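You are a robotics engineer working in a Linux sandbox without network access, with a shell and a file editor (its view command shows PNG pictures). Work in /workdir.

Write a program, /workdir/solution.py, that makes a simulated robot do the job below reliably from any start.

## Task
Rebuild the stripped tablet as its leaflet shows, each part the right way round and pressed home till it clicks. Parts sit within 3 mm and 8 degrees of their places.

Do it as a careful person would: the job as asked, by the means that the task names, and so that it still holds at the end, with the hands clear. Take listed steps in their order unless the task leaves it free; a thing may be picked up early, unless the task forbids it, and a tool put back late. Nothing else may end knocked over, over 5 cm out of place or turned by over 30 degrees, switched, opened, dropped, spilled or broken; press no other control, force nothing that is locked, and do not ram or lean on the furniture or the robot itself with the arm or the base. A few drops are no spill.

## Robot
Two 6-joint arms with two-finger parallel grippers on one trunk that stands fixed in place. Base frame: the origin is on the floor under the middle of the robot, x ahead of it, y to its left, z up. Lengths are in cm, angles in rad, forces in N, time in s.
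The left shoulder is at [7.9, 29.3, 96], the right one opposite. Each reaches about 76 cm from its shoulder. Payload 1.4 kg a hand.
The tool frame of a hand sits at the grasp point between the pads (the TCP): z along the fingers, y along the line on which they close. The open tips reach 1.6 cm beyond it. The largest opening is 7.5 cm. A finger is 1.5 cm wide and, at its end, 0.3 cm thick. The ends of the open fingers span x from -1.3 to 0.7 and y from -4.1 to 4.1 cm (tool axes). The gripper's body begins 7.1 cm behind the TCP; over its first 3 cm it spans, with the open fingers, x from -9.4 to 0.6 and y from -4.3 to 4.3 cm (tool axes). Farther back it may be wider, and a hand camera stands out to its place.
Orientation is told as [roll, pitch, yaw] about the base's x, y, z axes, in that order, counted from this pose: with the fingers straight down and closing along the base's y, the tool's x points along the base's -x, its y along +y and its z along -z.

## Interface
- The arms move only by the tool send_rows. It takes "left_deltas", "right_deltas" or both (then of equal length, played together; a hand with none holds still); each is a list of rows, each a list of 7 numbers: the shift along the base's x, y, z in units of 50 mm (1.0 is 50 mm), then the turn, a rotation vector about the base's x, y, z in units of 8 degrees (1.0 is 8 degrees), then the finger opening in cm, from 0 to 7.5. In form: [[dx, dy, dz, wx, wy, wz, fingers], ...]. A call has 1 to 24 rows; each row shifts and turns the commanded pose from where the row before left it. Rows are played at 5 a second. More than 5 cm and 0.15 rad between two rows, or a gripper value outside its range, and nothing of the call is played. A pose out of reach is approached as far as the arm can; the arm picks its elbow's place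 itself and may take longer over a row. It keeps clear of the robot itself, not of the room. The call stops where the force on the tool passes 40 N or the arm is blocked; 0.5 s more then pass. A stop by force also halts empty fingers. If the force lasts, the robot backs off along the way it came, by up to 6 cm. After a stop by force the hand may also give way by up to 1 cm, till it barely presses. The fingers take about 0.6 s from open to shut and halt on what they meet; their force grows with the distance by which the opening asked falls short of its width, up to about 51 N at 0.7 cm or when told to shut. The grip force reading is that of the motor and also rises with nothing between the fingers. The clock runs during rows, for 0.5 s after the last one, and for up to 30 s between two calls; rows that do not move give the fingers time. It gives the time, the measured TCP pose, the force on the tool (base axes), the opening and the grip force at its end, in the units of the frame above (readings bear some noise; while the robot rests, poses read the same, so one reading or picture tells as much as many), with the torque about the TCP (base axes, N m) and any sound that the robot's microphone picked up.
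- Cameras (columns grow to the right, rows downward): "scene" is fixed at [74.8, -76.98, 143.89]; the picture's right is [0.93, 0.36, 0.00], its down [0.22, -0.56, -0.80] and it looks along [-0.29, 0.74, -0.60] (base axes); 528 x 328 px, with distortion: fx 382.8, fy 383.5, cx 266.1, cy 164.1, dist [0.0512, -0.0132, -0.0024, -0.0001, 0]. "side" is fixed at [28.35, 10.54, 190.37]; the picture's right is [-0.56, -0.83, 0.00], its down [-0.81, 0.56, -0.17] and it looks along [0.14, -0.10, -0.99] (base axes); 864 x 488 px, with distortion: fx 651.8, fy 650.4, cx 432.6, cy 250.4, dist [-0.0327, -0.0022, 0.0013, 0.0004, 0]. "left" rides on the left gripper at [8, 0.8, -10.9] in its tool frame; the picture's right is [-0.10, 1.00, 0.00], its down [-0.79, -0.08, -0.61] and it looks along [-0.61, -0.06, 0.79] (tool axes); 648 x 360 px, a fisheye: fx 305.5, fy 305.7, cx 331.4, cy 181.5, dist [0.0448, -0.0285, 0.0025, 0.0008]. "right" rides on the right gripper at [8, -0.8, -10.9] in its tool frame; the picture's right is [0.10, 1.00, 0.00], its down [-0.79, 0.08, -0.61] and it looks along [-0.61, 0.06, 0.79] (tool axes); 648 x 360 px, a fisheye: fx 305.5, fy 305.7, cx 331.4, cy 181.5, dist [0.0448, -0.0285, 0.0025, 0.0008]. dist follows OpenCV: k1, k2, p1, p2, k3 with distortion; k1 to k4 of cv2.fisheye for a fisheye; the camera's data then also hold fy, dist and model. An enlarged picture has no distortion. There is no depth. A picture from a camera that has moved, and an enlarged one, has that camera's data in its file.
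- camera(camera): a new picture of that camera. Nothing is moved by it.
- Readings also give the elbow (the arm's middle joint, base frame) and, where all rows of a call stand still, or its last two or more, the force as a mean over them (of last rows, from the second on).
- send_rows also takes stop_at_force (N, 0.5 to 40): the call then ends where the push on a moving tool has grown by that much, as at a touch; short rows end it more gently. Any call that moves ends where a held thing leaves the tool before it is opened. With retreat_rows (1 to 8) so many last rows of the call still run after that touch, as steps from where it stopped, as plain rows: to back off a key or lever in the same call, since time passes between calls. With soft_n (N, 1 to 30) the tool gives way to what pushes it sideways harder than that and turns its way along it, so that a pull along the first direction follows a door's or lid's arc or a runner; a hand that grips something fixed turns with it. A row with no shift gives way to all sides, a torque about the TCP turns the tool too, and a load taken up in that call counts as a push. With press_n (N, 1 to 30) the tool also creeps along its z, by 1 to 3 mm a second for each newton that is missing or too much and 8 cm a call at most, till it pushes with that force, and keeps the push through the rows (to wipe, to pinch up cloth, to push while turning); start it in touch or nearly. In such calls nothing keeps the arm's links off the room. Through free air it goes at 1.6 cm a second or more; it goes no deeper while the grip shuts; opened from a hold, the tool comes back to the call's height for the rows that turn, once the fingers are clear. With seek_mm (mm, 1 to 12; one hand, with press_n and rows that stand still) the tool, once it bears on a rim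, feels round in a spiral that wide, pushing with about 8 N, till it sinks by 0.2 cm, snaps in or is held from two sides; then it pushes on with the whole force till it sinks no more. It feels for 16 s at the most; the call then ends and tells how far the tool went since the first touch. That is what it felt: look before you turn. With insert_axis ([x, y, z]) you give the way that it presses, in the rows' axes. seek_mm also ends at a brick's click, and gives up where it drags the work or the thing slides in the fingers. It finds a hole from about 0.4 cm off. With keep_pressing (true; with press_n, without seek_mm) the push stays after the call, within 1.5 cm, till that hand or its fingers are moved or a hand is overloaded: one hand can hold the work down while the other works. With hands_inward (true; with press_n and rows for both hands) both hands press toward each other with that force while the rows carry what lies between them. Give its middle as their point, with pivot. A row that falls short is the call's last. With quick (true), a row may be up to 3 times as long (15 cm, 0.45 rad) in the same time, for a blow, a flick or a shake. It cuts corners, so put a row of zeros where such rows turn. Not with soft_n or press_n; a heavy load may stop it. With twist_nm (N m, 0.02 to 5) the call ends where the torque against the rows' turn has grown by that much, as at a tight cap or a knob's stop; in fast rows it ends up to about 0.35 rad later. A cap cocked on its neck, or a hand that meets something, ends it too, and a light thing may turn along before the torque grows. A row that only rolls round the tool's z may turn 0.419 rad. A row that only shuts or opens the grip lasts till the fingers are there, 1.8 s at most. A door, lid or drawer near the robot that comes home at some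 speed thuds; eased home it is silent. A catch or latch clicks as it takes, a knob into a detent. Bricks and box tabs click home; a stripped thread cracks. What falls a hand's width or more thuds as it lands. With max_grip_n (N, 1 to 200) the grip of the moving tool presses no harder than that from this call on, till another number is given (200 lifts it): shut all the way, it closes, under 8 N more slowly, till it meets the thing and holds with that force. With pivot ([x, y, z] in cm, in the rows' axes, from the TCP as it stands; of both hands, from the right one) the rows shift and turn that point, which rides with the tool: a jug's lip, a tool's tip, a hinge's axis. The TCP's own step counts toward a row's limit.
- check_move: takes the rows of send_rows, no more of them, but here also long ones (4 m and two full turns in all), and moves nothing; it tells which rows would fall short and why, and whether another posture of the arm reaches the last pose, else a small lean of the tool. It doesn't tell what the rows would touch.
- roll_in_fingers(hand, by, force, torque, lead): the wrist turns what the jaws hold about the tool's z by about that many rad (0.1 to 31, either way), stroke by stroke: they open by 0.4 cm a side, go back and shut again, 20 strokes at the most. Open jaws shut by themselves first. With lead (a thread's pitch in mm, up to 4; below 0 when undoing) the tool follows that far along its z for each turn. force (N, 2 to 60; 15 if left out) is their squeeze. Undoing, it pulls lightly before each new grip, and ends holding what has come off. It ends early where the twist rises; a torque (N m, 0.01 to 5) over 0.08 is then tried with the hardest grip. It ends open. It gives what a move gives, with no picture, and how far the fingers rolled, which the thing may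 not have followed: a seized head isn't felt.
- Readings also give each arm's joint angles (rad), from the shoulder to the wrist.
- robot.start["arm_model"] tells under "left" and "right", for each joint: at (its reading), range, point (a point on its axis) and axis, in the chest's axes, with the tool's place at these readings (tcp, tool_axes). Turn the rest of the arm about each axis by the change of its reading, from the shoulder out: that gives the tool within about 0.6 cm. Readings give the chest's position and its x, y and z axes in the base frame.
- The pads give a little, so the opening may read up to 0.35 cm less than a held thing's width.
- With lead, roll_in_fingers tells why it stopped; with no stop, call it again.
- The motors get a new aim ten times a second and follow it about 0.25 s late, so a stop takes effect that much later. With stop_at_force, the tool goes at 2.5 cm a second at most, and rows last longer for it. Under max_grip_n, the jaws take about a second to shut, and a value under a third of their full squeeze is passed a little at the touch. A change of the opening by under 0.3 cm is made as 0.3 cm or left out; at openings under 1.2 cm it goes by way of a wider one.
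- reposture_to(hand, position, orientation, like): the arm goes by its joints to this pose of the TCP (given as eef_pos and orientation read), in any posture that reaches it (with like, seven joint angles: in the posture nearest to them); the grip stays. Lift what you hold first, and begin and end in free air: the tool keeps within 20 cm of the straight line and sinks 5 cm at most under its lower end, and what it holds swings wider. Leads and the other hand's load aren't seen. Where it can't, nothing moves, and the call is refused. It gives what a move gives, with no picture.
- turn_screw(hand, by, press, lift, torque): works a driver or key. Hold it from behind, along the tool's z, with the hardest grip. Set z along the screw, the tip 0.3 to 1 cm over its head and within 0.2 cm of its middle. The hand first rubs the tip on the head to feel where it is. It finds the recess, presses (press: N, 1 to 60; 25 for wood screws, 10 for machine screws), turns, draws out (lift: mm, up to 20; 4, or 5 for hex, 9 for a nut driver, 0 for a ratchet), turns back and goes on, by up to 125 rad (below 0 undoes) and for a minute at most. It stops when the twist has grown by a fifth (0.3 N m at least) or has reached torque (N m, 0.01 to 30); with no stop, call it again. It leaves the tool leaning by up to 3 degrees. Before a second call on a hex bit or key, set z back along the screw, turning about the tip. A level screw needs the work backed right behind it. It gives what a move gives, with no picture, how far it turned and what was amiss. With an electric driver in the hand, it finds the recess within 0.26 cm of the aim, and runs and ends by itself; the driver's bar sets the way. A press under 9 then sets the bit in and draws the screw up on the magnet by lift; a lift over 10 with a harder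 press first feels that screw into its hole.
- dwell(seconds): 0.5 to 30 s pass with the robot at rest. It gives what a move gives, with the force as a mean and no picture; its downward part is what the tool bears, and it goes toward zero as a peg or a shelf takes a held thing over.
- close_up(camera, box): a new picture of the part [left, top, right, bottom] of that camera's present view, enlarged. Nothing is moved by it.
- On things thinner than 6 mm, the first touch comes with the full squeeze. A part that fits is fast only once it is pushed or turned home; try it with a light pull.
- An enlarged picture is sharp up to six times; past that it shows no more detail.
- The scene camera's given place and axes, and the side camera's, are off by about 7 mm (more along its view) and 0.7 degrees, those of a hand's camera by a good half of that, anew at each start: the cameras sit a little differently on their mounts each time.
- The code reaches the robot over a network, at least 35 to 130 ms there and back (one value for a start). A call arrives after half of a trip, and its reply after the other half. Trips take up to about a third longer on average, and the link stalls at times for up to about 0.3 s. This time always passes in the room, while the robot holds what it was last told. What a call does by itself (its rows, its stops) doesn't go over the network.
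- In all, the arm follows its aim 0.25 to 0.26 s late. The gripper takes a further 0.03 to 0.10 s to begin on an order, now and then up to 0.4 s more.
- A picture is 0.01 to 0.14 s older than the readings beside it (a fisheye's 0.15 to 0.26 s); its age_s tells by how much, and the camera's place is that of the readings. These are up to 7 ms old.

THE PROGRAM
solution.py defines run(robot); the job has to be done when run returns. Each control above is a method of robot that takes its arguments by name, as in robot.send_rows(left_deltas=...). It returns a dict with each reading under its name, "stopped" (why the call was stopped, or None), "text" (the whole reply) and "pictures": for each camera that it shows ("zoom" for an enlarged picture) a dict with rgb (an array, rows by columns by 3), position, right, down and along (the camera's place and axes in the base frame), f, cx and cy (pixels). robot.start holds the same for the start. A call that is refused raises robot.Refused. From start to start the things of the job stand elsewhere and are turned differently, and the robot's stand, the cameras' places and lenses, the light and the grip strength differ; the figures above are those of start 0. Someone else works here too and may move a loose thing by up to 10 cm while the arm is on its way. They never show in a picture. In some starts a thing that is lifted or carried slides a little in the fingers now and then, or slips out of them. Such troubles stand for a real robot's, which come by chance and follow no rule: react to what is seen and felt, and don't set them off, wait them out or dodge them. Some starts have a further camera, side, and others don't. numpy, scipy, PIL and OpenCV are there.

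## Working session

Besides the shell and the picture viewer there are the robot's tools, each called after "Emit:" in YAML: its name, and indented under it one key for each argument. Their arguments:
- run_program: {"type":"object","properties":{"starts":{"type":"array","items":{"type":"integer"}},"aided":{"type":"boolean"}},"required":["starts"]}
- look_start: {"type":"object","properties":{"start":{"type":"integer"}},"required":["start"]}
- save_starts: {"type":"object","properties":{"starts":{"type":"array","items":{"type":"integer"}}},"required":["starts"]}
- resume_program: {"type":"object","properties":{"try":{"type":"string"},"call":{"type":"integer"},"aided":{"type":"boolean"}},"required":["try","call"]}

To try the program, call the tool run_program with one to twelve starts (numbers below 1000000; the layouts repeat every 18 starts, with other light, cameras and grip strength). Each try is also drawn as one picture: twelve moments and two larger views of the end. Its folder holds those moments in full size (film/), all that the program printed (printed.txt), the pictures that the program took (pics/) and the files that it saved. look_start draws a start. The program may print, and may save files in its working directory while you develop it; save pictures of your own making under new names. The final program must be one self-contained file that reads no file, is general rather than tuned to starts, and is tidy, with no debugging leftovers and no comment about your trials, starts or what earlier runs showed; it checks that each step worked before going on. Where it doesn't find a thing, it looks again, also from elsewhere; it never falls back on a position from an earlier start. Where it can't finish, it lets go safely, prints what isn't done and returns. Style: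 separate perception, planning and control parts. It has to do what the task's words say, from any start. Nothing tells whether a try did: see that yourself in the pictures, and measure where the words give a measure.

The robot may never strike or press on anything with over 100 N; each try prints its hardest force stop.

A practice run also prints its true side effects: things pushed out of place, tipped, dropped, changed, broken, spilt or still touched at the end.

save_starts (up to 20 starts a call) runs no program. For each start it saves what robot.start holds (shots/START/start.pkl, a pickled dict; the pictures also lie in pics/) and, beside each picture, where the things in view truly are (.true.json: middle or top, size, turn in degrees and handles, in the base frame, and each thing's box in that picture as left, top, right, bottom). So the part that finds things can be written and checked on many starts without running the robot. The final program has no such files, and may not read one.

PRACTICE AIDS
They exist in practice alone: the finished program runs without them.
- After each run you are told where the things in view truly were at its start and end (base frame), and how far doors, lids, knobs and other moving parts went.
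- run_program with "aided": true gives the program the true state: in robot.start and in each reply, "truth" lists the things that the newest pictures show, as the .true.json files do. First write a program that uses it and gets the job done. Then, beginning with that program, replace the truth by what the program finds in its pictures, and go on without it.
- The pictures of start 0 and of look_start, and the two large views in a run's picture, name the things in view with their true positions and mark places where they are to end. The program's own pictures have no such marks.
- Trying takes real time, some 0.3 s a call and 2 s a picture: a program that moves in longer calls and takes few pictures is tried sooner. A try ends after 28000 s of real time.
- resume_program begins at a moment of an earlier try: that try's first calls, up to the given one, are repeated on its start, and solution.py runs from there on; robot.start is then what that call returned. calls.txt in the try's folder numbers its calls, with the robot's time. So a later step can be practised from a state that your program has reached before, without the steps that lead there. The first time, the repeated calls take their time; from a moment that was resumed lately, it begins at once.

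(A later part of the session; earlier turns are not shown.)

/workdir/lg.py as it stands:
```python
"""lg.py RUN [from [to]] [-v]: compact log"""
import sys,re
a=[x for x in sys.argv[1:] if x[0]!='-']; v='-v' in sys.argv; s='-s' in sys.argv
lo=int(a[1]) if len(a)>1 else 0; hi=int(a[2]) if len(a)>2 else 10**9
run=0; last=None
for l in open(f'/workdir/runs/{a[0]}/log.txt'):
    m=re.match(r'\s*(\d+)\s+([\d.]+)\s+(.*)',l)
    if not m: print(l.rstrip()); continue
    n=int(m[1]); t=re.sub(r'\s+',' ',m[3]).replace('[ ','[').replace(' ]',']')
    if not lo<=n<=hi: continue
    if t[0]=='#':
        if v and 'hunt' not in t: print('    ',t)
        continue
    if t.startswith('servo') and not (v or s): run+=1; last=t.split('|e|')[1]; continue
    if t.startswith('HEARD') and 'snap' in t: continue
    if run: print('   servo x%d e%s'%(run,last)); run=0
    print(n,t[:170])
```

```bash
cd /workdir; cat src/35_planner.py
```

```text
def leaning(yaw, pitch, spin=0.0):
    """The hand's axes with the fingers leaning by `pitch` towards the direction `yaw`."""
    return turn((0, 0, yaw)) @ turn((0, -pitch, 0)) @ DOWN @ turn((0, 0, spin))


def self_clearance(tool):
    """How far the hand's outline stays from the robot's shoulders and platform, less a margin."""
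    x, y, z = apply(tool, OUTLINE).T
    return min(np.hypot(x - 6.7, np.abs(y) - 29.3).min() - 11, np.maximum(x - 19, z - 89.5).min())


Grip = namedtuple("Grip", "cost hand width")    # the hand's pose in the part's frame
Hold = namedtuple("Hold", "cost arm grip pose opening")     # a grip on a part at a pose
Poke = namedtuple("Poke", "cost arm hand tip")  # closed fingers; `tip` is their lowest point in the hand

OUTLINE = [(x, side * y, z) for side in (-1, 1) for x, y, z in (       # camera, body and fingers, in the tool's frame
    (8, 0, -12), (-9.4, 4.3, -7.1), (0.6, 4.3, -7.1), (-2, 4.1, 0))]
FINGER_THICKNESS = 0.35
BULK = np.array([(x, side * y, z) for side in (-1, 1) for x, y, z in (
    (0.3, 4.3, -8.7), (-9.9, 4.3, -8.7), (-9.9, 1.4, -8.7), (2, 6.5, -12), (-6, 6.5, -12),
    (11.3, 2.5, -10.2), (11.3, 0.5, -10.2))])
BLADE = np.array([(x, 0, -depth) for depth in (0, 0.4, 1.0, 2.5)
                  for x in np.linspace(0, -FINGER_END - 1.02 * depth, 4)])


def fingertips(hand, opening):
    """Points along the ends of both fingers."""
    return apply(hand, np.vstack([BLADE[:4] + (0, side * (opening / 2 + 0.2), 0) for side in (-1, 1)]))


def grips(kind):
    """Every way of taking a part from above, the handiest first."""
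    handling = HANDLING[kind]
    size = handling.size or MODELS[kind].size[:2]
    found = []
    for quarter, degrees in itertools.product(range(4), (0, 10, 20, 28, 34, 38, -10, -20, -30)):
        length, width = size[quarter % 2], size[1 - quarter % 2]
        if width > OPEN - 1:
            continue
        pitch, yaw = np.radians(degrees), quarter * np.pi / 2
        back = np.interp(degrees, (-30, -20, 0, 10, 20, 35), (0.9, 0.85, 0.5, 0.4, 0.25, 0.08))
        height = handling.tips + FINGER_END * max(0, -np.sin(pitch))
        for offset in (length / 2 - 1) * np.array((0, -0.5, 0.5, -1, 1) if length > 3.4 else (0,)):
            cost = np.interp(degrees, (-30, -10, 0, 10, 20, 28, 38), (4.0, 1.0, 0.1, 0, 0.4, 1.5, 6.0))
            cost += 0.35 * abs(offset) + 0.5 * (width > length + 1) + 3 * (1 - quarter % 2 == handling.cramped)
            hand = pose(turn((0, 0, yaw)) @ (offset - back, 0, height), leaning(yaw, pitch))
            found.append(Grip(cost, hand, width))
    return sorted(found, key=lambda grip: grip.cost)


class Planner:
    """Chooses hands, grips and resting places by what they cost in reach and room."""

    HANDOVER = 4.0      # the cost of laying a part down on the way

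    def __init__(self, scene, arms):
        self.scene, self.arms = scene, arms
        self.berth = None       # where the shell is to lie while it is worked on
        self.snags = []         # arms and hand poses with which the present step has gone wrong

    def stretch(self, point, arms=None):
        """How far a point is from the nearer shoulder, as seen from above."""
        return min(np.linalg.norm(point[:2] - arm.chain.points[0, :2]) for arm in arms or self.arms)

    def choose_berth(self):
        """Have the shell drawn nearer if its far seats are at the end of the arms' reach."""
        excess = self.stretch(apply(self.scene.mat, (0, 6, 0))) - 52
        self.berth = self.scene.mat @ flat(0, -min(excess, 9.0) if excess > 2 else 0)

    def on_berth(self, model, T):
        """Whether a model at a pose lies in the shell's way to its berth."""
        corners = apply(inv(self.berth) @ T, model.corners)[:, :2]
        return ((corners.min(0) < (12.8, 8)) & (corners.max(0) > (-12.8, -9))).all()

    def stance(self, arm, hand, anchor, skip=(), care=1.2):
        """What it costs an arm to hold its hand at a pose; None if it can't.
        `care` weighs the sway of an arm that is nearly stretched."""
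        if arm.chain.inverse(hand @ inv(HAND))[1] < -3:
            return None
        tool = arm.belief.tool(hand, anchor, 1)
        q, room = arm.chain.inverse(tool)
        clearance = self_clearance(tool)
        if room < 0.55 or arm.chain.inverse(lifted(tool, 5))[1] < 0.3 or clearance < 0:
            return None
        bulk = apply(hand, BULK)
        if (bulk[:, 2] - self.scene.ground(bulk, skip)).min() < 0.35:
            return None
        snags = sum(other is arm and apart(T, hand) < 2.5 and angle_between(T, hand) < 0.3 for other, T in self.snags)
        return (care * max(0, 2.5 - room) + 4 * max(0, 1.5 - room) + 2 * max(0, abs(q[4] - np.pi / 2) - 0.6)
                + 0.15 * abs(q[5]) + 0.5 * max(0, 2.5 - clearance) + 1.5 * snags)

    def finger_room(self, thing, hand, width, floor):
        """How far each finger can stand off a part before it meets something that rises above its floor."""
        offsets = np.arange(0.06, 1.7, 0.12)
        points = np.array([BLADE + (0, side * (width / 2 + offset), 0) for offset in offsets for side in (-1, 1)])
        points = apply(hand, points.reshape(-1, 3))
        ground = self.scene.ground(points, [thing])
        depth = np.where(ground > floor + 0.03, ground - points[:, 2], 0).reshape(len(offsets), -1).max(1)
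        return np.r_[offsets[depth > 0.1], 1.8][0] - 0.06 - FINGER_THICKNESS

    def hold(self, arm, thing, grip, T, anchor, picking):
        """The hold of a grip on a thing at the pose T; None if the arm can't get there."""
        cost = self.stance(arm, T @ grip.hand, anchor, [thing], 1.2 if picking else 2.4)
        if cost is None:
            return None
        floor = T[2, 3] if tilt_of(T) < 0.6 else apply(T, thing.model.skin)[:, 2].min()
        room = self.finger_room(thing, T @ grip.hand, grip.width, floor + 0.1 * (picking and not thing.firm))
        gap = np.clip(room - 0.2, 0.3, 1.0) if picking else np.clip(room - 0.1, 0.25, 0.5)
        cost += 2 * max(0, (0.9 if picking else 0.6) - room) + 25 * max(0, (0.35 if picking else 0.2) - room)
        cost += 15 * picking * max(0, abs(T[2, :3] @ grip.hand[:3, 1]) - 0.25)      # one finger stands far below the other
        return Hold(cost, arm, grip, T, min(OPEN, grip.width + 2 * gap))

    def holds(self, thing, T, anchor, picking, arms=None):
        options = itertools.product(arms or self.arms, grips(thing.kind))
        return [h for h in (self.hold(arm, thing, grip, T, anchor, picking) for arm, grip in options) if h]

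    def landing(self, thing, start, goal, anchor):
        """The best hold with which a grip ends at the goal. A part that is out of
        level reach is put down on its near edge and let fall flat."""
        options = []
        for roll in (0, 0.05, 0.1, 0.15, 0.2, 0.25, 0.3, 0.36):
            drop = start.grip.width * np.sin(roll)
            for side in (-1, 1) if roll else (1,):
                across = unit(start.grip.hand[:3, 1] * (1, 1, 0)) * side
                edge = pose(-across * start.grip.width / 2)
                T = goal @ edge @ pose(rot=turn(np.cross(across, (0, 0, roll)))) @ inv(edge)
                end = self.hold(start.arm, thing, start.grip, T, anchor, False)
                if end:
                    options.append(end._replace(cost=end.cost + 6 * drop + 12 * roll))
            if options and (not roll or len(options) > 2) or thing.kind != "main board":
                break
        return min(options, key=lambda h: h.cost, default=None)

    def resting_places(self, thing, off_shell, margin=0.7, enough=10):
        """Level, free places to lay a thing down for a while, with their anchors: round the
        shell and, if those are not enough, all over the mat and on the broad pedestals."""
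        shell, model, places = self.scene.bases["shell"], thing.model, []
        if thing.kind == "cover":
            for name, yaw in itertools.product(TRAYS, np.radians(np.arange(0, 360, 30))):
                tray = self.scene.bases[name]
                T = tray.pose @ flat(0, 0, 0, yaw)
                places.append((levelled(T, self.scene.under(model, T, [thing]).max() - 0.7), tray.anchor))
            return places
        near = [(x, y) for x in range(-24, 25, 4) for y in (-12.5, 12.5)]
        near += [(x, y) for x in (-21, -17, 17, 21) for y in (-8, -4, 0, 4)]
        near += [] if off_shell else [(x, -1.2) for x in (-4, 0, 4)]
        anywhere = list(itertools.product(range(-39, 40, 3), range(-15, 22, 3)))
        pending = apart(shell.pose, self.berth) > 2.5 and not any(t.fixed for t in self.scene.things)
        for spots, on_mat in ((near, off_shell), (anywhere, True)):
            for (x, y), yaw in itertools.product(spots, np.radians(np.arange(0, 360, 45))):
                T = (self.berth if pending and off_shell else shell.pose) @ flat(x, y, 0, yaw)
                heights = self.scene.under(model, T, [thing], margin)
                if np.ptp(heights) > 0.05 or heights.min() < MAT_TOP - 0.05:
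                    continue
                if not on_mat or heights.max() <= MAT_TOP and not (pending and self.on_berth(model, T)):
                    places.append((levelled(T, heights.max()), self.scene.nearest_anchor(T)))
            if len(places) > enough:
                return places
        tray = self.scene.bases["large tray"]
        for (kind, x, y), yaw in itertools.product(TRAYS["large tray"], np.radians(np.arange(0, 360, 45))):
            T = tray.pose @ flat(x, y, PEDESTAL - 0.05, yaw)
            if kind in ("main board", "battery") and self.scene.under(model, T, [thing], margin).max() < T[2, 3] + 0.02:
                places.append((T, tray.anchor))
        return places

    def route(self, thing, goal, starts, aside=False):
        """The next leg of a thing's way to the goal as (one of the holds to start with, hold at
        its end, the end's anchor, whether that is the goal); None if no hand can take it."""
        shell = self.scene.bases["shell"].anchor
        starts = sorted((s._replace(cost=s.cost + s.grip.cost) for s in starts), key=lambda h: h.cost)
        best, bound = None, np.inf
        for start in () if aside else starts:
            end = self.landing(thing, start, goal, shell) if start.cost < bound else None
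            if end and start.cost + end.cost < bound:
                best, bound = (start, end, shell, True), start.cost + end.cost
        if not starts or bound < starts[0].cost + self.HANDOVER:
            return best
        lasts = [self.landing(thing, Hold(0, arm, grip, None, None), goal, shell)
                 for arm, grip in itertools.product(self.arms, grips(thing.kind))]
        lasts = sorted((h._replace(cost=h.cost + h.grip.cost) for h in lasts if h), key=lambda h: h.cost)
        for enough in (10, np.inf):
            for T, anchor in self.resting_places(thing, aside or thing.kind == "battery", enough=enough):
                if not thing.holder and apart(T, thing.pose) < 3 and abs(wrap(yaw_of(T) - yaw_of(thing.pose))) < 0.4:
                    continue
                onward = self.cheapest(thing, lasts, T, anchor, True, 20)
                rest = onward[0] if onward else 25 + 4 * abs(wrap(yaw_of(T) - yaw_of(goal))) + 0.2 * T[0, 3]
                rest += self.HANDOVER + 0.03 * apart(T, goal)
                first = self.cheapest(thing, starts, T, anchor, False, bound - rest)
                if first:
                    best, bound = (*first[1:], anchor, False), first[0] + rest
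            if bound < starts[0].cost + 4 * self.HANDOVER:
                break
        return best

    def cheapest(self, thing, holds, T, anchor, picking, bound):
        """Of holds sorted by cost, the one whose grip also does best at T, as (cost, it, its hold at T)."""
        best = None
        for hold in holds:
            if hold.cost >= bound:
                break
            other = self.hold(hold.arm, thing, hold.grip, T, anchor, picking)
            if other and hold.cost + other.cost < bound:
                bound = hold.cost + other.cost
                best = bound, hold, other
        return best

    def rescues(self, thing):
        """Every hold on a toppled part that closes along one of its level edges."""
        T, model, holds = thing.pose, thing.model, []
        if thing.kind == "motor":
            T = T @ flat(0, 0, 0, np.arctan2(T[2, 1], T[2, 0]))
        floor = apply(T, model.skin)[:, 2].min()
        for k, side, degrees, arm in itertools.product((0, 1), (-1, 1), (-26, -13, 0, 13, 26, 33, 38), self.arms):
            across, along = side * T[:3, k], T[:3, 1 - k]
            if abs(across[2]) > 0.55 or model.size[k] > OPEN - 1:
                continue
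            down = unit(np.cross(across, np.cross(across, (0, 0, 1))))
            R = np.c_[np.cross(across, down), across, down] @ turn((0, -np.radians(degrees), 0))
            tip = np.average(BLADE[:4], 0, np.exp(-BLADE[:4] @ R[2] / 0.1))
            for offset in (0, -1, 1)[:3 if model.size[1 - k] > 2.5 else 1]:
                spot = apply(T, model.middle) + along * offset * min(3.5, 0.8 * model.size[1 - k] / 2 - 0.4)
                spot[2] = max(spot[2] - 0.35, floor + 0.5 * abs(across[2]) * model.size[k])
                grip = Grip(4 * abs(across[2]) + (degrees / 45) ** 2, inv(thing.pose) @ pose(spot - R @ tip, R), model.size[k])
                holds.append(self.hold(arm, thing, grip, thing.pose, thing.anchor, True))
        return [hold._replace(cost=hold.cost + hold.grip.cost) for hold in holds if hold]

    def releases(self, thing, start, turning):
        """The leans at which a held part, if let go, falls the right way up or at least onto its
        side, or else stays as it lay, as (cost, lean, the hand's height over the ground)."""
        model, part = thing.model, inv(start.grip.hand)
        across = np.argmax(np.abs(start.grip.hand[:2, 1]))
        tipping = np.arctan2(model.size[2], model.size[1 - across])     # on its side, it stands a lean of this much
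        for pitch in np.radians(np.arange(-84, 85, 4)):
            R = pose(rot=leaning(0, pitch))
            lowest = apply(R @ part, model.skin)[:, 2].min()
            height = max(-lowest, 0.1 - apply(R, BLADE)[:, 2].min(), 1.2 - apply(R, BULK)[:, 2].min())
            tilt, fall = tilt_of(R @ part), height + lowest
            if not turning:
                yield 8 * abs(tilt - tilt_of(thing.pose)) + 8 * fall, pitch, height
            elif tilt < np.pi / 2 - tipping - 0.25:
                yield 1.5 * tilt + 2 * fall + 0.1 * height, pitch, height
            elif abs(tilt - np.pi / 2) < tipping - 0.1 and tilt_of(thing.pose) > 2.2:
                yield 7 + 8 * fall, pitch, height

    def righting(self, thing, turning):
        """How to turn a toppled part back, or without turning to lay it where that is easier, as (hold
        on it, the hand's pose to let it go at, anchor); None if there is no way."""
        plans = sorted(((start.cost + cost, start, pitch, height) for start in self.rescues(thing)
                        for cost, pitch, height in self.releases(thing, start, turning)), key=lambda plan: plan[0])
        places = [(T, anchor) for T, anchor in self.resting_places(thing, True, 2.0)]
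        places = list({tuple(T[:2, 3].round()): (T, anchor) for T, anchor in places}.values())
        best, bound = None, np.inf
        for cost, start, pitch, height in plans[:80]:
            for (T, anchor), yaw in itertools.product(places, np.radians(np.arange(0, 360, 30))):
                stretch = np.linalg.norm(T[:2, 3] - start.arm.chain.points[0, :2])
                total = cost + 0.03 * apart(T, thing.pose) + 0.15 * max(0, abs(stretch - 40) - 7)
                hands = [pose(T[:3, 3] + (0, 0, height), leaning(yaw, pitch))]
                hands += [] if turning else [pose(T[:3, 3] + (0, 0, 0.1), leaning(yaw, np.radians(38)))]
                for hand in hands:
                    stance = self.stance(start.arm, hand, anchor, [thing]) if total < bound - 0.3 else None
                    total += np.inf if stance is None else stance
                if total < bound:
                    best, bound = (start, hands[0], anchor), total
        return best

    def poke(self, thing, point, force, prefer=None, shift=(0, 0, 0)):
        """The best way to put closed fingers on a point of a thing, push down and then
        move by a shift; None if there is none."""
        options = []
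        for arm, degrees, swing, spin in itertools.product(
                self.arms, (-40, -28, -15, 0, 10, 20, 28, 34, 40, 46, 52, 58, 62), (0, -0.4, 0.4),
                np.radians(np.arange(-90, 91, 30))):
            outward = point - arm.chain.points[0]
            R = leaning(np.arctan2(outward[1], outward[0]) + swing, np.radians(degrees), spin)
            ends = np.array([(x, y, 0) for x in (0, -FINGER_END) for y in (-0.33, 0.33)])
            tip = np.average(ends, 0, np.exp(-ends @ R[2] / 0.05))
            hand = pose(point - R @ tip, R)
            cost = (degrees / 20) ** 2 + 2 * (degrees < 0) + abs(swing) + 0.4 * abs(spin) + 0.04 * np.hypot(*outward[:2])
            options.append(Poke(cost + 1.5 * (arm is not prefer), arm, hand, tip))
        best = None
        for option in sorted(options, key=lambda o: o.cost):
            if best and option.cost >= best.cost:
                break
            cost = self.stance(option.arm, option.hand, thing.anchor)
            if cost is None or any(shift) and self.stance(option.arm, pose(shift) @ option.hand, thing.anchor) is None:
                continue
            chain = option.arm.chain
            q = chain.inverse(option.arm.belief.tool(option.hand, thing.anchor, 1))[0]
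            aim = chain.forward(q - force * chain.lever(q, point)[2] / STIFFNESS)
            blade = apply(option.hand, np.vstack([BLADE + (0, y, 0) for y in (-0.5, 0.5)]))
            cost += option.cost + 10 * max(0, (self.scene.ground(blade, [thing]) - blade[:, 2]).max() + 0.05)
            cost += max(0, -self_clearance(aim)) + 5 * max(0, -chain.inverse(aim)[1])
            if best is None or cost < best.cost:
                best = option._replace(cost=cost)
        return best

    def haul(self, thing, arms=None):
        """The slide over free ground after which a thing is easiest to take, as (cost, shift)."""
        model, options = thing.model, [(np.inf, None)]
        floor = self.scene.under(model, thing.pose, [thing]).max()
        homeward = np.sign(self.berth[0, 3] - thing.pose[0, 3])
        nearest = min(self.berth[0, 3] - 4, thing.pose[0, 3] - 0.6)
        for angle in np.radians(np.arange(0, 360, 20)):
            for distance in np.arange(1.5, 16, 1.5):
                shift = distance * np.array([np.cos(angle), np.sin(angle), 0])
                T = pose(shift) @ thing.pose
                heights = self.scene.under(model, T, [thing], 0.2 * min(distance - 1.5, 2))
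                brink = heights.min() < min(floor, MAT_TOP) - 0.05 and shift[0] * homeward < 1
                if heights.max() > floor + 0.05 or brink or T[0, 3] < nearest:
                    break
                T = levelled(T, np.percentile(heights, 72))
                starts = self.holds(thing, T, thing.anchor, True, arms) if distance > 2 else []
                remote = 12 + 0.5 * abs(self.stretch(T[:3, 3], arms) - 44)
                cost = min((h.cost + h.grip.cost for h in starts), default=remote)
                fall = max(0, apply(thing.pose, model.skin)[:, 2].min() - T[2, 3])
                options.append((cost + 0.25 * distance + (2 if model.radius > 4 else 15) * fall, shift))
        return min(options, key=lambda option: option[0])

    def post(self, eye):
        """A hand pose beside the shell from which it sees in under a cover that the other hand holds."""
        shell, side, options = self.scene.bases["shell"], np.sign(eye.chain.points[0, 1]), []
        for swing, degrees, distance in itertools.product((0.55, 0.3, 0, -0.3), (26, 18, 32), (36, 42)):
            R = leaning(yaw_of(shell.pose) + (swing if side > 0 else np.pi - swing), np.radians(degrees))
            hand = pose(apply(shell.pose, (-4 * side, 0, 0)) - R @ (eye.mount[:3, 3] + distance * SIGHT_LINE), R)
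            cost = self.stance(eye, hand, shell.anchor)
            if cost is not None:
                options.append((cost - 2 * abs(swing) + abs(degrees - 26) / 8 + distance / 6, hand))
        if not options:
            raise Setback("nowhere to look from")
        return min(options, key=lambda option: option[0])[1]

    def vantage(self, point, anchor, distance, arms=None, normal=(0, 0, 0)):
        """An arm and a hand pose from which a point shows in the middle of the close view,
        and a face with the given normal shows broadly."""
        best = None
        for arm, degrees, yaw, extra in itertools.product(
                arms or self.arms, (0, -12, 12, 24, 33), np.radians(np.arange(-120, 121, 20)), (0, 6, 12, 18, 26, 36)):
            R = leaning(yaw, np.radians(degrees))
            cost = (degrees / 14) ** 2 + extra / 5 - 14 * abs(R @ SIGHT_LINE @ normal)
            cost += 0.02 * np.linalg.norm(point[:2] - arm.chain.points[0, :2]) + 0.5 * arm.parked
            if best and cost >= best[0]:
                continue
            hand = pose(point - R @ (arm.mount[:3, 3] + (distance + extra) * SIGHT_LINE), R)
            stance = self.stance(arm, hand, anchor)
            if stance is not None and (best is None or cost + stance < best[0]):
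                best = cost + stance, arm, hand
        return best and best[1:]
```

```bash
cd /workdir; cat src/40_arm.py; cat t70.py; python show.py 047_start146 f 407 408 409 410 411 412
```

```text
# ============================================================================
# Control
# ============================================================================

PLAY = np.array([0.010, 0.028, 0.015, 0.019, 0.019, 0.014])     # how far a sliding joint trails its aim
BACKLASH = np.array([0.0027, 0, 0, 0, 0, 0])                    # how far a link may stay behind its motor
SHOULDER = np.eye(6)[1]                                         # the joint that raises and lowers the arm
CLOSE_VIEW = [200, 10, 460, 200]                                # the fingertips and what lies round them


class Ear:
    """What the microphone has told since a part was taken in hand."""

    def __init__(self):
        self.forget()

    def forget(self):
        self.clicks = 0
        self.latched = False    # the part has clicked and not popped loose since
        self.strays = 0         # pops that must have come from other parts

    def listen(self, reply):
        for line in re.findall(r"^heard.*", reply.get("text", ""), re.MULTILINE):
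            for sound in re.findall(r"snap|click|pop", line):
                self.clicks += sound != "pop"
                self.strays += sound == "pop" and not self.latched
                self.latched = sound != "pop"
            LOG("   HEARD", line)  # DEV


class Arm:
    """One arm, steered joint by joint so that each joint's friction can be made up for."""

    def __init__(self, robot, side, ear):
        self.robot, self.side, self.ear = robot, side, ear
        self.chain = Chain(robot.start, side)
        self.belief = Belief(self.chain)
        self.q = None
        self.read(robot.start)
        self.command, self.aim, self.opening = self.tool, self.q, OPEN
        self.told_mount = inv(self.tool) @ Picture(robot.start["pictures"][side]).told
        self.mount = inv(HAND) @ self.told_mount
        self.play = np.array([PLAY, PLAY])      # going up, going down
        self.parked = self.relaxed = False

    # -- readings

    def read(self, reply):
        """Take in the sounds, and the joint angles sharpened by the finer reading of the tool's pose."""
        self.ear.listen(reply)
        q, position, angles, self.width = (np.array(reply[f"{self.side}_{name}"], float)
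                                           for name in ("joint angles", "eef_pos", "orientation", "width"))
        q, R = q[JOINTS], Rotation.from_euler("xyz", angles).as_matrix() @ DOWN
        now, scale = self.chain.forward(q), np.repeat([0.1, 1.0], 3)
        error = np.r_[position - now[:3, 3], rotvec(R @ now[:3, :3].T)] * scale
        J = self.chain.jacobian(q) * scale[:, None]
        self.update(q + np.linalg.solve(J.T @ J + np.eye(6), J.T @ error))

    def update(self, q):
        self.q = q if self.q is None else np.clip(self.q, q - BACKLASH, q + BACKLASH)
        self.tool = self.chain.forward(self.q)

    def hand(self, anchor):
        return self.belief.hand(self.q, anchor)

    def camera(self, anchor):
        return self.hand(anchor) @ self.mount

    def picture(self, view=CLOSE_VIEW):
        reply = self.robot.close_up(camera=self.side, box=view)
        self.ear.listen(reply)
        picture = Picture(reply["pictures"]["zoom"])
        self.update(self.chain.solve(picture.told @ inv(self.told_mount)))
        hide_hand(picture, self.mount, self.width)
        return picture

    def lever(self, anchor, point):
        """Shift of a point (in the hand's frame) per radian of each joint."""
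        wrist = apply(inv(self.chain.tool @ HAND), self.chain.wrist)
        reach = self.hand(anchor)[:3, :3] @ (point - wrist)
        return self.chain.lever(self.q, apply(self.tool @ HAND, wrist) + reach)

    # -- raw motion

    def play_rows(self, rows, **options):
        """Returns what cut the rows short, if anything did."""
        try:
            reply = self.robot.send_rows(**{f"{self.side}_deltas": rows}, **options)
        except self.robot.Refused as refusal:
            return str(refusal)
        self.read(reply)
        short = [line for line in reply["text"].splitlines() if "out of reach" in line]
        return reply["stopped"] or " ".join(short)

    def send(self, aims, **options):
        """Play joint aims, one a row."""
        rows, stride = [], 2.95 if options.get("quick") else 0.98
        aims = self.chain.within(aims, 0.015)
        for aim in aims:
            T = self.chain.forward(aim)
            shift, spin = T[:3, 3] - self.command[:3, 3], rotvec(T[:3, :3] @ self.command[:3, :3].T)
            count = int(max(np.linalg.norm(shift) / 5, np.linalg.norm(spin) / 0.15) / stride) + 1
            rows += [(np.r_[shift / 5, np.degrees(spin) / 8] / count).tolist() + [self.opening]] * count
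            self.command = T
        self.aim, self.relaxed = aims[-1], False
        before = self.q  # DEV
        for first in range(0, len(rows), 24):
            trouble = self.play_rows(rows[first:first + 24], **options)
            if trouble:
                self.recover()
                raise Setback(trouble)
        MOTION(self, before, aims)  # DEV

    def recover(self):
        """After a stop the command is lost: draw back and set it anew."""
        for _ in range(3):
            outward = (self.tool[:3, 3] - self.chain.points[0]) * (1, 1, 0)
            away = unit(unit(outward) * np.clip((38 - np.linalg.norm(outward)) / 25, -0.6, 0.6) + (0, 0, 1))
            self.play_rows([[*(0.25 * away).tolist(), 0, 0, 0, self.opening]] * 4)
            if self.reposture(self.chain.within(self.chain.inverse(pose(away) @ self.tool)[0], 0.15)):
                return
        self.command = self.tool

    def reposture(self, q):
        """Go to joint angles in one swing; this also tells where the command stands."""
        T = self.chain.forward(q)
        angles = Rotation.from_matrix(T[:3, :3] @ DOWN).as_euler("xyz")
        try:
            reply = self.robot.reposture_to(hand=self.side, position=T[:3, 3].tolist(), orientation=angles.tolist(),
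                                            like=np.insert(self.q, 2, 0).tolist())
        except self.robot.Refused:
            return False
        self.read(reply)
        self.aim, self.command, self.relaxed = q, T, False
        return not reply["stopped"]

    def synchronise(self):
        """Set the command anew: hard pushes and the other arm's stops shift it unannounced."""
        self.reposture(self.chain.within(self.rest(), 0.03))

    def fingers(self, opening, **options):
        """Open or shut the fingers, in a row of their own so that it lasts till they are there."""
        if not self.relaxed and np.abs(self.rest() - self.aim).max() > 0.003:
            self.relax()
        self.opening = float(np.clip(opening, 0, OPEN))
        self.send([self.aim], **options)

    # -- motion that makes up for friction

    def lead(self, direction):
        """How far the aim must run ahead of joints that are to move that way, or to stay."""
        return np.where(direction > 0, self.play[0], np.where(direction < 0, -self.play[1], (self.play[0] - self.play[1]) / 2))

    def rest(self):
        """The aim at which no joint is urged either way."""
        return self.q + self.lead(np.zeros(6))

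    def follow(self, path, load=None):
        """Move through joint angles, one a row, and come to rest at the last.
        `load` is added to the aims; without one the move also measures the friction."""
        path = np.array([self.q, *path])
        direction, aims, run = np.zeros(6), [], np.zeros(6)
        for k in range(1, len(path)):
            ahead = path[min(k + 2, len(path) - 1)] - path[k - 1]
            turning = np.where(np.abs(ahead) > 0.003, np.sign(ahead), direction)
            run = np.where(turning == direction, run, 0) + np.abs(path[k] - path[k - 1])
            direction = turning
            aims.append(path[k] + self.lead(direction) + (0 if load is None else load))
        self.send(aims + aims[-1:])
        if load is None:
            self.learn(direction * (run > 0.015))

    def learn(self, direction):
        """Take note of how far the joints that have just slid freely stay behind their aims."""
        lag = np.clip((self.aim - self.q) * direction, 0.2 * PLAY, 2.5 * PLAY)
        for row, way in enumerate((1, -1)):
            self.play[row] += np.where(direction == way, 0.35 * (lag - self.play[row]), 0)

    def line(self, start, end, pace):
        """Joint angles from start to end, eased, with the tool's height changing evenly
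        and the hand clear of the robot."""
        A, B = self.chain.forward(start), self.chain.forward(end)
        length = max(np.linalg.norm(B[:3, 3] - A[:3, 3]) / pace, np.abs(end - start).max() / 0.11)
        path = []
        for share in np.linspace(0, 1, int(1.25 * length) + 3)[1:-1]:
            share = 0.5 * share + 0.25 * (1 - np.cos(np.pi * share))
            T = self.chain.forward(start + share * (end - start))
            T[2, 3] = A[2, 3] + share * (B[2, 3] - A[2, 3])
            T[[0, 2], 3] += max(0, -self_clearance(T))
            path.append(self.chain.inverse(T)[0])
        return path + [end]

    def glide(self, goal, pace=1.5, load=None):
        self.follow(self.line(self.q, goal, pace), load)

    def travel(self, above, goal, pace=4.0):
        """Straight up to one posture and across to another."""
        rise = self.line(self.q, above, 2.0) if np.abs(above - self.q).max() > 0.004 else []
        self.follow(rise + self.line(above, goal, pace))

    def nudge(self, steps):
        """Turn stuck wrist joints by a few milliradians with short pulses."""
        if np.abs(steps).max() > 0.024:
            steps = steps * (np.abs(steps) > 0.008)
            return self.follow([self.q + steps / 2, self.q + steps])
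        way, count = np.sign(steps) * (np.abs(steps) > 0.0008), int(np.abs(steps).max() / 0.008) + 1
        self.send([self.q + self.lead(way) + way * (0.007 + 2.8 * np.abs(steps) / count), self.rest()] * count)

    def sink(self, depth, touching=False):
        """Lower the tool (or raise it) by the shoulder alone, while friction holds the other joints.
        Unless it may be touching something, it goes on till it has got there. Returns how far it sank."""
        rate, height = -self.chain.jacobian(self.q)[2, 1], self.tool[2, 3]
        goal, way = self.q[1] + depth / rate, np.sign(depth / rate) * SHOULDER
        for _ in range(1 if touching else 4):
            start, run = self.q + self.lead(way), (goal - self.q[1]) * SHOULDER
            start += way * max(0, way @ (self.aim - start))
            before, count = self.q, int(abs(run[1] * rate) / 0.35) + 2
            self.send([start + run * min(1, k / count) for k in range(1, count + 2)])
            if not touching and way @ (self.q - before) > 0.004:
                self.learn(way)
            if (goal - self.q[1]) * way[1] * abs(rate) < 0.12 + 0.15 * abs(depth):
                break
        self.relax()
        return height - self.tool[2, 3]

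    def dwell(self, seconds):
        self.read(self.robot.dwell(seconds=seconds))

    def relax(self):
        """Take the urge off the joints, so that none slips on later."""
        self.send([self.rest()])
        self.relaxed = True

    def ramp(self, aim, count):
        self.send([self.aim + (aim - self.aim) * min(1, k / count) for k in range(1, count + 2)])
import dev,pickle,numpy as np
from dev import *
class R: start={}; Refused=Exception
Spy(R())
job,n,_=U(open('runs/047_start146/ck/1372.pkl','rb')).load()
pl,sc=job.planner,job.scene
cover=sc.first('cover')
print(job.shell.pose[:3,3],cover.pose[:3,3])
def skel(arm,hand):
    q=arm.chain.inverse(arm.belief.tool(hand,job.shell,1))[0]
    T,pts,_=arm.chain.frames(q)
    links=np.vstack([np.linspace(a,b,5) for a,b in zip(pts[1:],pts[2:])])
    return np.vstack([apply(hand,BULK),apply(hand,BLADE[:1]),links])
def gap(a,A,b,B):
    P,Q=skel(a,A),skel(b,B); return np.linalg.norm(P[:,None]-Q[None],axis=2).min()
for x,y in ((2.3,-10.2),(5.1,-5.9),(8,-6)):
    cover.local=inv(job.shell.pose)@flat(66.3,26.8,74.0,-np.pi/2)
    sc.move_anchor(job.shell,sc.mat@flat(x,y,0,0.06),0.3)
    cover.rest(job.shell,flat(66.3,26.8,74.0,-np.pi/2),False)
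    home=job.home(SEATS[-1])
    starts=pl.holds(cover,cover.pose,cover.anchor,True)
    r=pl.route(cover,lifted(home,PROUD),starts)
    s,e,a,final=r
    print('shell',job.shell.pose[:3,3],'route',s.arm.side,s.cost,e.cost,final,e.pose[:3,3])
    for arm in job.arms:
        eye=job.other(arm); post=pl.post(eye)
        hs=pl.holds(cover,home,job.shell,False,[arm])
        print(arm.side,'post',post[:3,3],'holds',[(int(np.degrees(tilt_of(h.grip.hand@pose(rot=DOWN)))),round(h.cost+h.grip.cost,1),round(gap(arm,home@h.grip.hand,eye,post),1)) for h in sorted(hs,key=lambda h:h.cost+h.grip.cost)[:9]])
    cover.rest(job.shell,home,False)
    for arm in job.arms:
        p=pl.poke(cover,apply(home,(0,0,3.1)),30,arm); eye=job.other(p.arm)
        print(' poke prefer',arm.side,'->',p.arm.side,gap(p.arm,p.hand,eye,pl.post(eye)))
```

View /workdir/v/a.png

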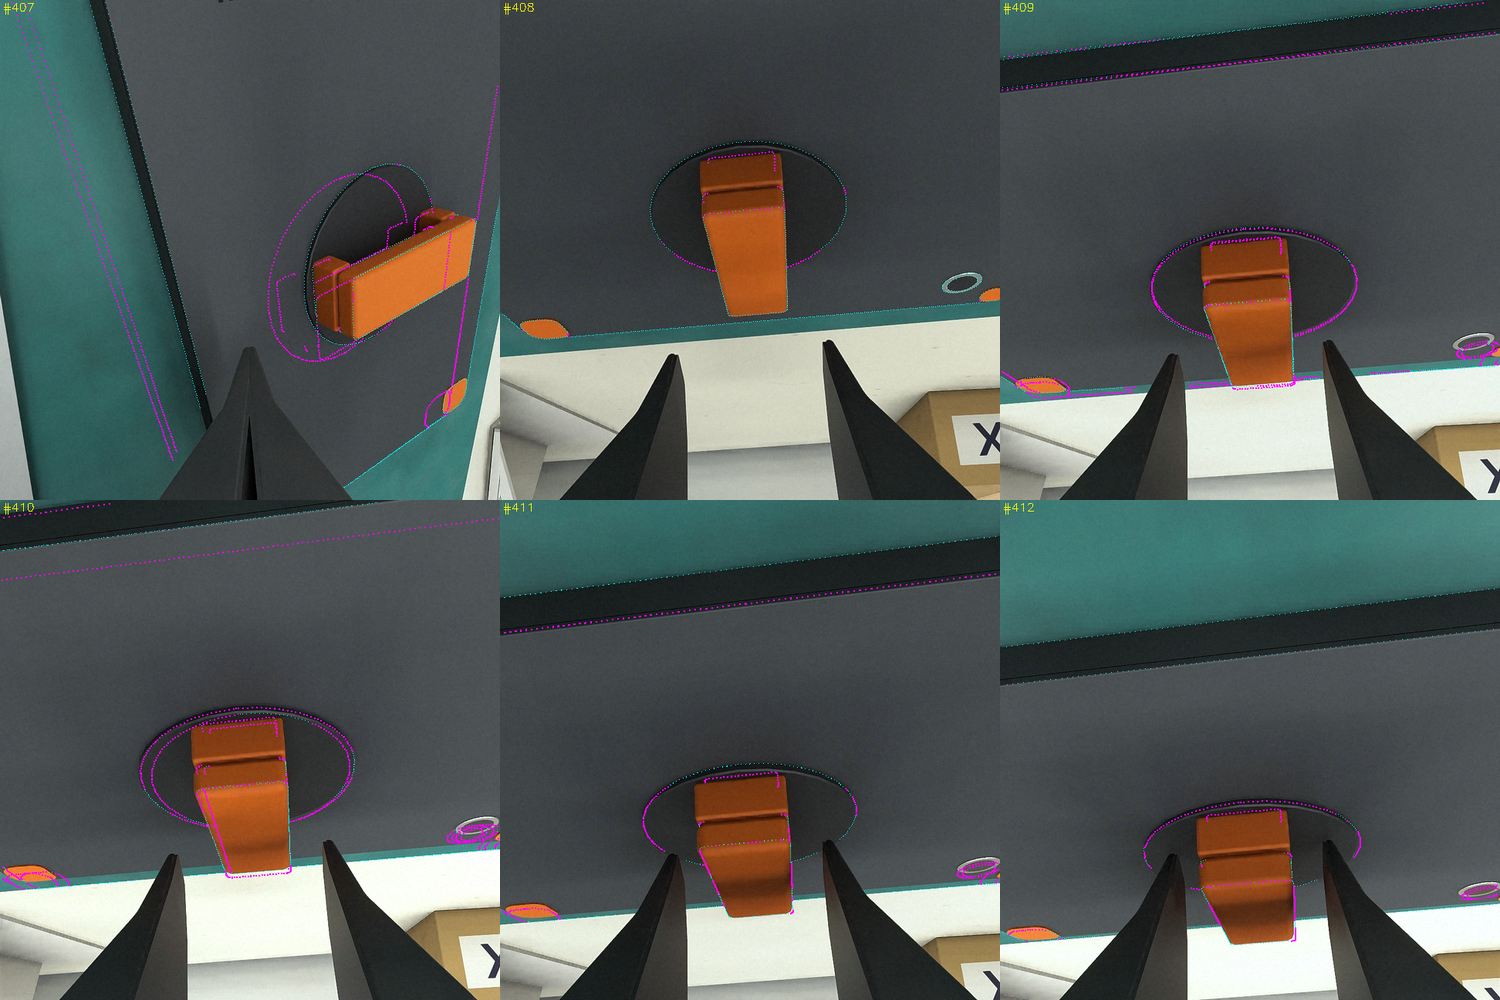

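```bash
cd /workdir; python lg.py 047_start146 | tail -90; python t70.py
```

```text
1244 DONE speaker [-0.01 0.001 0. 0. 0. 0.009] TRUE tablet speaker [43.5, -13.8, 74.9] yaw -88.0 tilt 0 z [74.6, 75.3]
1244 CHECKPOINT 1244 == fit battery pics 388 real 1910s cpu 392s
1244 route left cost 5.7 + 0.1 pitch 0 at [0. 2.7 0.24] w 5.6 open 6.6 7.5 [-17. 0. -0.35 -0. -0. -1.571] tilt 0.00
   servo x3 e 0.5
1259 closed w 5.55 tips at [-0.003 2.793 0.248]
1264 STOPPED send_rows stopped in row 17 (left hand): the held thing left the tool; the commanded pose is now the measured one
1266 SETBACK stopped in row 17 (left hand): the held thing left the tool; the commanded pose is now the measured one
1268 SETBACK the battery is not in the fingers
1271 oddity 0.338 [47.026 -2.377 74.95]
1274 oddity 0.452 [48.227 -2.381 74.95]
1274 found battery 0.86 [49.276 14.32 74.156] yaw 178 tilt 0
1274 route left cost 0.6 + 0.8 pitch 20 at [-0. -0.25 0.24] w 5.6 open 6.1 7.5 final tilt 0.00
   servo x3 e 0.3
1286 closed w 5.51 tips at [-0.003 -0.214 0.298]
   servo x3 e 1.2
1303 landed [-0.013 0.014 0.015 0.001 -0.004 0.001] gap -0.00 drop 0.00
1307 lies [-0.005 0.019 0. 0. 0. 0.001]
   servo x2 e 0.7
1318 pushed 12 lag 6.8 tip [-0.206 0.007 0.487]
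1319 pushed 18 lag 9.4 tip [-0.183 0.033 0.359]
1323 DONE battery [0.003 0.005 0. 0. 0. 0.001] 
1323 CHECKPOINT 1323 == fit battery pics 409 real 2016s cpu 411s
1323 route right cost 0.2 + 0.8 pitch 10 at [-0. -0.4 0.24] w 5.6 open 6.1 7.5 final tilt 0.00
   servo x3 e 0.8
1339 closed w 5.55 tips at [0.007 -0.441 0.217]
   servo x2 e 1.0
1353 landed [0.024 0.01 0.028 -0.005 -0.001 -0.004] gap 0.00 drop 0.00
1357 lies [0.025 0.021 0. 0. 0. -0.003]
   servo x2 e 0.2
1368 pushed 12 lag 5.2 tip [-0.068 0.008 0.481]
1372 DONE battery [-0.003 0.015 0. 0. 0. -0.004] TRUE tablet battery [47.1, -8.5, 74.9] yaw -88.0 tilt 0 z [74.6, 75.2]
1372 CHECKPOINT 1372 == fit cover pics 422 real 2075s cpu 418s
1372 haul 5.2 against inf [-10.5 0. 0.]
1372 slide cover left spot [0. -6.7 0.88] shift [-10.5 0. 0.] pitch 34
1379 WAY 0.00 cover
1381 WAY 0.00 cover
   servo x1 e 0.6
1384 WAY 0.00 cover
   servo x1 e 0.5
1388 went [-10.836 0.241 -0.277] hand turned [-0.002 0.011 0.017] lag [0.01 0.017 0.05 0.116 -0.013 0.03]
1392 WAY 0.00 cover
1392 dragged to [66.346 26.833 73.987] yaw -90 tilt 0
1392 haul 3.0 against 4.6 [-2.298 1.928 0.]
1392 route left cost 4.6 + 0.1 pitch 34 at [-0. -1.136 1.9] w 2.4 open 3.4 4.359999999999999 final tilt 0.00
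1400 WAY -0.16 cover
   servo x1 e 3.7
1402 WAY -0.06 cover
   servo x4 e 0.2
1415 closed w 2.36 tips at [0.018 -1.158 1.943]
1425 watch [-0.055 -0.633 5.516 -0.019 0.005 -0.005] 
1427 watch [-0.097 -0.596 0.598 -0.021 0.011 -0.003] 
   servo x1 e 9.9
1430 watch [0.062 -0.421 0.959 -0.014 0.004 -0.004] 
   servo x1 e 8.8
1432 watch [0.089 0.01 1.099 0.004 0.003 0.002] 
   servo x1 e 3.9
1434 watch [0.267 0.193 1.221 0.011 -0.002 -0.001] 
   servo x1 e 1.5
1436 watch [0.253 0.219 1.229 0.012 -0.001 -0.001] 
   servo x1 e 1.3
1439 watch [0.003 0.017 0.295 0.001 0.01 -0.] 
1439 landed [0.003 0.016 0.055 0.001 0.01 -0.] gap -0.08 drop 0.00
1443 watch [0.009 0.013 0.227 0. 0.001 0.] 
1443 lies [0.009 0.013 -0.013 0. 0.001 0.]
   servo x1 e 0.6
1454 pushed 12 lag 7.8 tip [-0.144 0.065 3.199]
1455 pushed 18 lag 10.9 tip [-0.138 0.054 3.195]
1456 pushed 24 lag 14.0 tip [-0.154 0.066 3.198]
1457 STOPPED send_rows stopped in row 4 (left hand): the arm was blocked (hand on something outside); the commanded pose is now the measured one
1463 watch [-0.02 0.01 0.101 -0. 0. 0.] 
1463 DONE cover [-0.02 0.01 -0.029 -0. 0. 0.] 
1463 shell at [2.345 -10.17 0. 0. 0. 0.033]
1463 slide cover right spot [-0. 0. 3.11] shift [4.866 1.15 0.] pitch 20
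   servo x2 e 0.3
1476 went [4.187 1.172 -0.149] hand turned [-0.01 0.022 0.005] lag [-0.023 0.072 -0.007 -0.093 0.011 -0.025]
1481 SETBACK the shell or a tray has moved
1481 shell at [1.282 -6.402 0. 0. 0. 0.033]
1481 slide cover right spot [-0. 0. 3.11] shift [4.897 1.009 0.] pitch 20
   servo x1 e 0.7
1490 went [4.142 1.075 -0.36] hand turned [-0.012 0.021 0.011] lag [-0.026 0.079 -0.015 -0.047 0.056 -0.003]
1491 went [4.75 1.024 -0.302] hand turned [-0.003 0.009 0.007] lag [-0.026 0.066 0.002 -0.061 0.058 0.003]
1496 SETBACK the shell or a tray has moved
1496 shell at [0.229 -2.734 0. 0. 0. 0.043]
1496 slide cover right spot [-0. 0. 3.11] shift [2.732 0.244 0.] pitch 20
   servo x1 e 0.9
1506 went [1.779 0.328 -0.291] hand turned [-0.018 0.031 0.008] lag [-0.033 0.081 0.012 -0.055 -0.009 -0.024]
1507 went [1.801 0.279 -0.282] hand turned [-0.016 0.031 0.01] lag [-0.04 0.079 0.016 -0.091 -0.005 -0.023]
1508 went [3.83 0.289 -0.219] hand turned [0.026 -0.024 0.001] lag [-0.028 0.065 0.025 -0.051 0.008 -0.014]
1513 SETBACK the shell or a tray has moved
1513 shell at [0.114 -1.277 0. 0. 0. 0.036]
[47.682 -3.803 74.55 ] [75.377 26.406 74.2  ]
shell [47.651 -3.758 74.55 ] route left 4.636608147964461 0.11612310914608454 True [47.651 -3.758 74.79 ]
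left post [ 40.254 -21.207  89.497] holds [(19, np.float64(1.3), np.float64(10.7)), (27, np.float64(1.6), np.float64(11.0)), (27, np.float64(2.0), np.float64(11.1)), (27, np.float64(2.0), np.float64(10.9)), (19, np.float64(2.0), np.float64(10.8)), (27, np.float64(2.1), np.float64(13.1)), (27, np.float64(2.4), np.float64(11.0)), (27, np.float64(2.5), np.float64(11.3)), (19, np.float64(4.2), np.float64(10.9))]
right post [37.981 12.029 89.488] holds [(10, np.float64(0.1), np.float64(10.8)), (10, np.float64(0.4), np.float64(10.5)), (19, np.float64(0.5), np.float64(10.4)), (10, np.float64(0.7), np.float64(9.9)), (10, np.float64(0.8), np.float64(10.2)), (19, np.float64(0.8), np.float64(10.7)), (19, np.float64(0.8), np.float64(10.2)), (19, np.float64(1.1), np.float64(11.3)), (19, np.float64(1.2), np.float64(11.1))]
 poke prefer left -> left 10.071467396328307
 poke prefer right -> right 10.073021736336203
shell [51.967 -6.534 74.55 ] route left 4.946267106974247 1.0257124932107204 True [51.967 -6.534 74.79 ]
left post [ 44.569 -23.984  89.497] holds [(34, np.float64(5.9), np.float64(11.3)), (38, np.float64(6.5), np.float64(11.4)), (38, np.float64(6.8), np.float64(11.0)), (38, np.float64(7.3), np.float64(11.4)), (34, np.float64(7.4), np.float64(11.2)), (38, np.float64(10.0), np.float64(11.4))]
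right post [42.296  9.253 89.488] holds [(19, np.float64(0.5), np.float64(10.4)), (19, np.float64(0.8), np.float64(10.7)), (19, np.float64(0.8), np.float64(10.2)), (19, np.float64(1.2), np.float64(10.2)), (27, np.float64(1.6), np.float64(10.5)), (10, np.float64(1.8), np.float64(8.9)), (27, np.float64(1.9), np.float64(10.6)), (27, np.float64(1.9), np.float64(10.4)), (19, np.float64(2.1), np.float64(11.1))]
 poke prefer left -> right 12.427903036681393
 poke prefer right -> right 12.427903036681393
shell [51.883 -9.434 74.55 ] route left 6.746078075524339 4.220274947226036 True [51.883 -9.434 74.79 ]
left post [ 44.485 -26.884  89.497] holds [(38, np.float64(10.9), np.float64(10.9))]
right post [42.212  6.352 89.488] holds [(19, np.float64(0.4), np.float64(10.4)), (10, np.float64(0.8), np.float64(10.2)), (19, np.float64(0.8), np.float64(10.7)), (19, np.float64(0.8), np.float64(10.2)), (0, np.float64(0.9), np.float64(8.1)), (19, np.float64(1.1), np.float64(11.3)), (19, np.float64(1.2), np.float64(11.1)), (19, np.float64(1.2), np.float64(10.2)), (10, np.float64(1.2), np.float64(10.5))]
 poke prefer left -> right 7.886781729950707
 poke prefer right -> right 7.886781729950707
```

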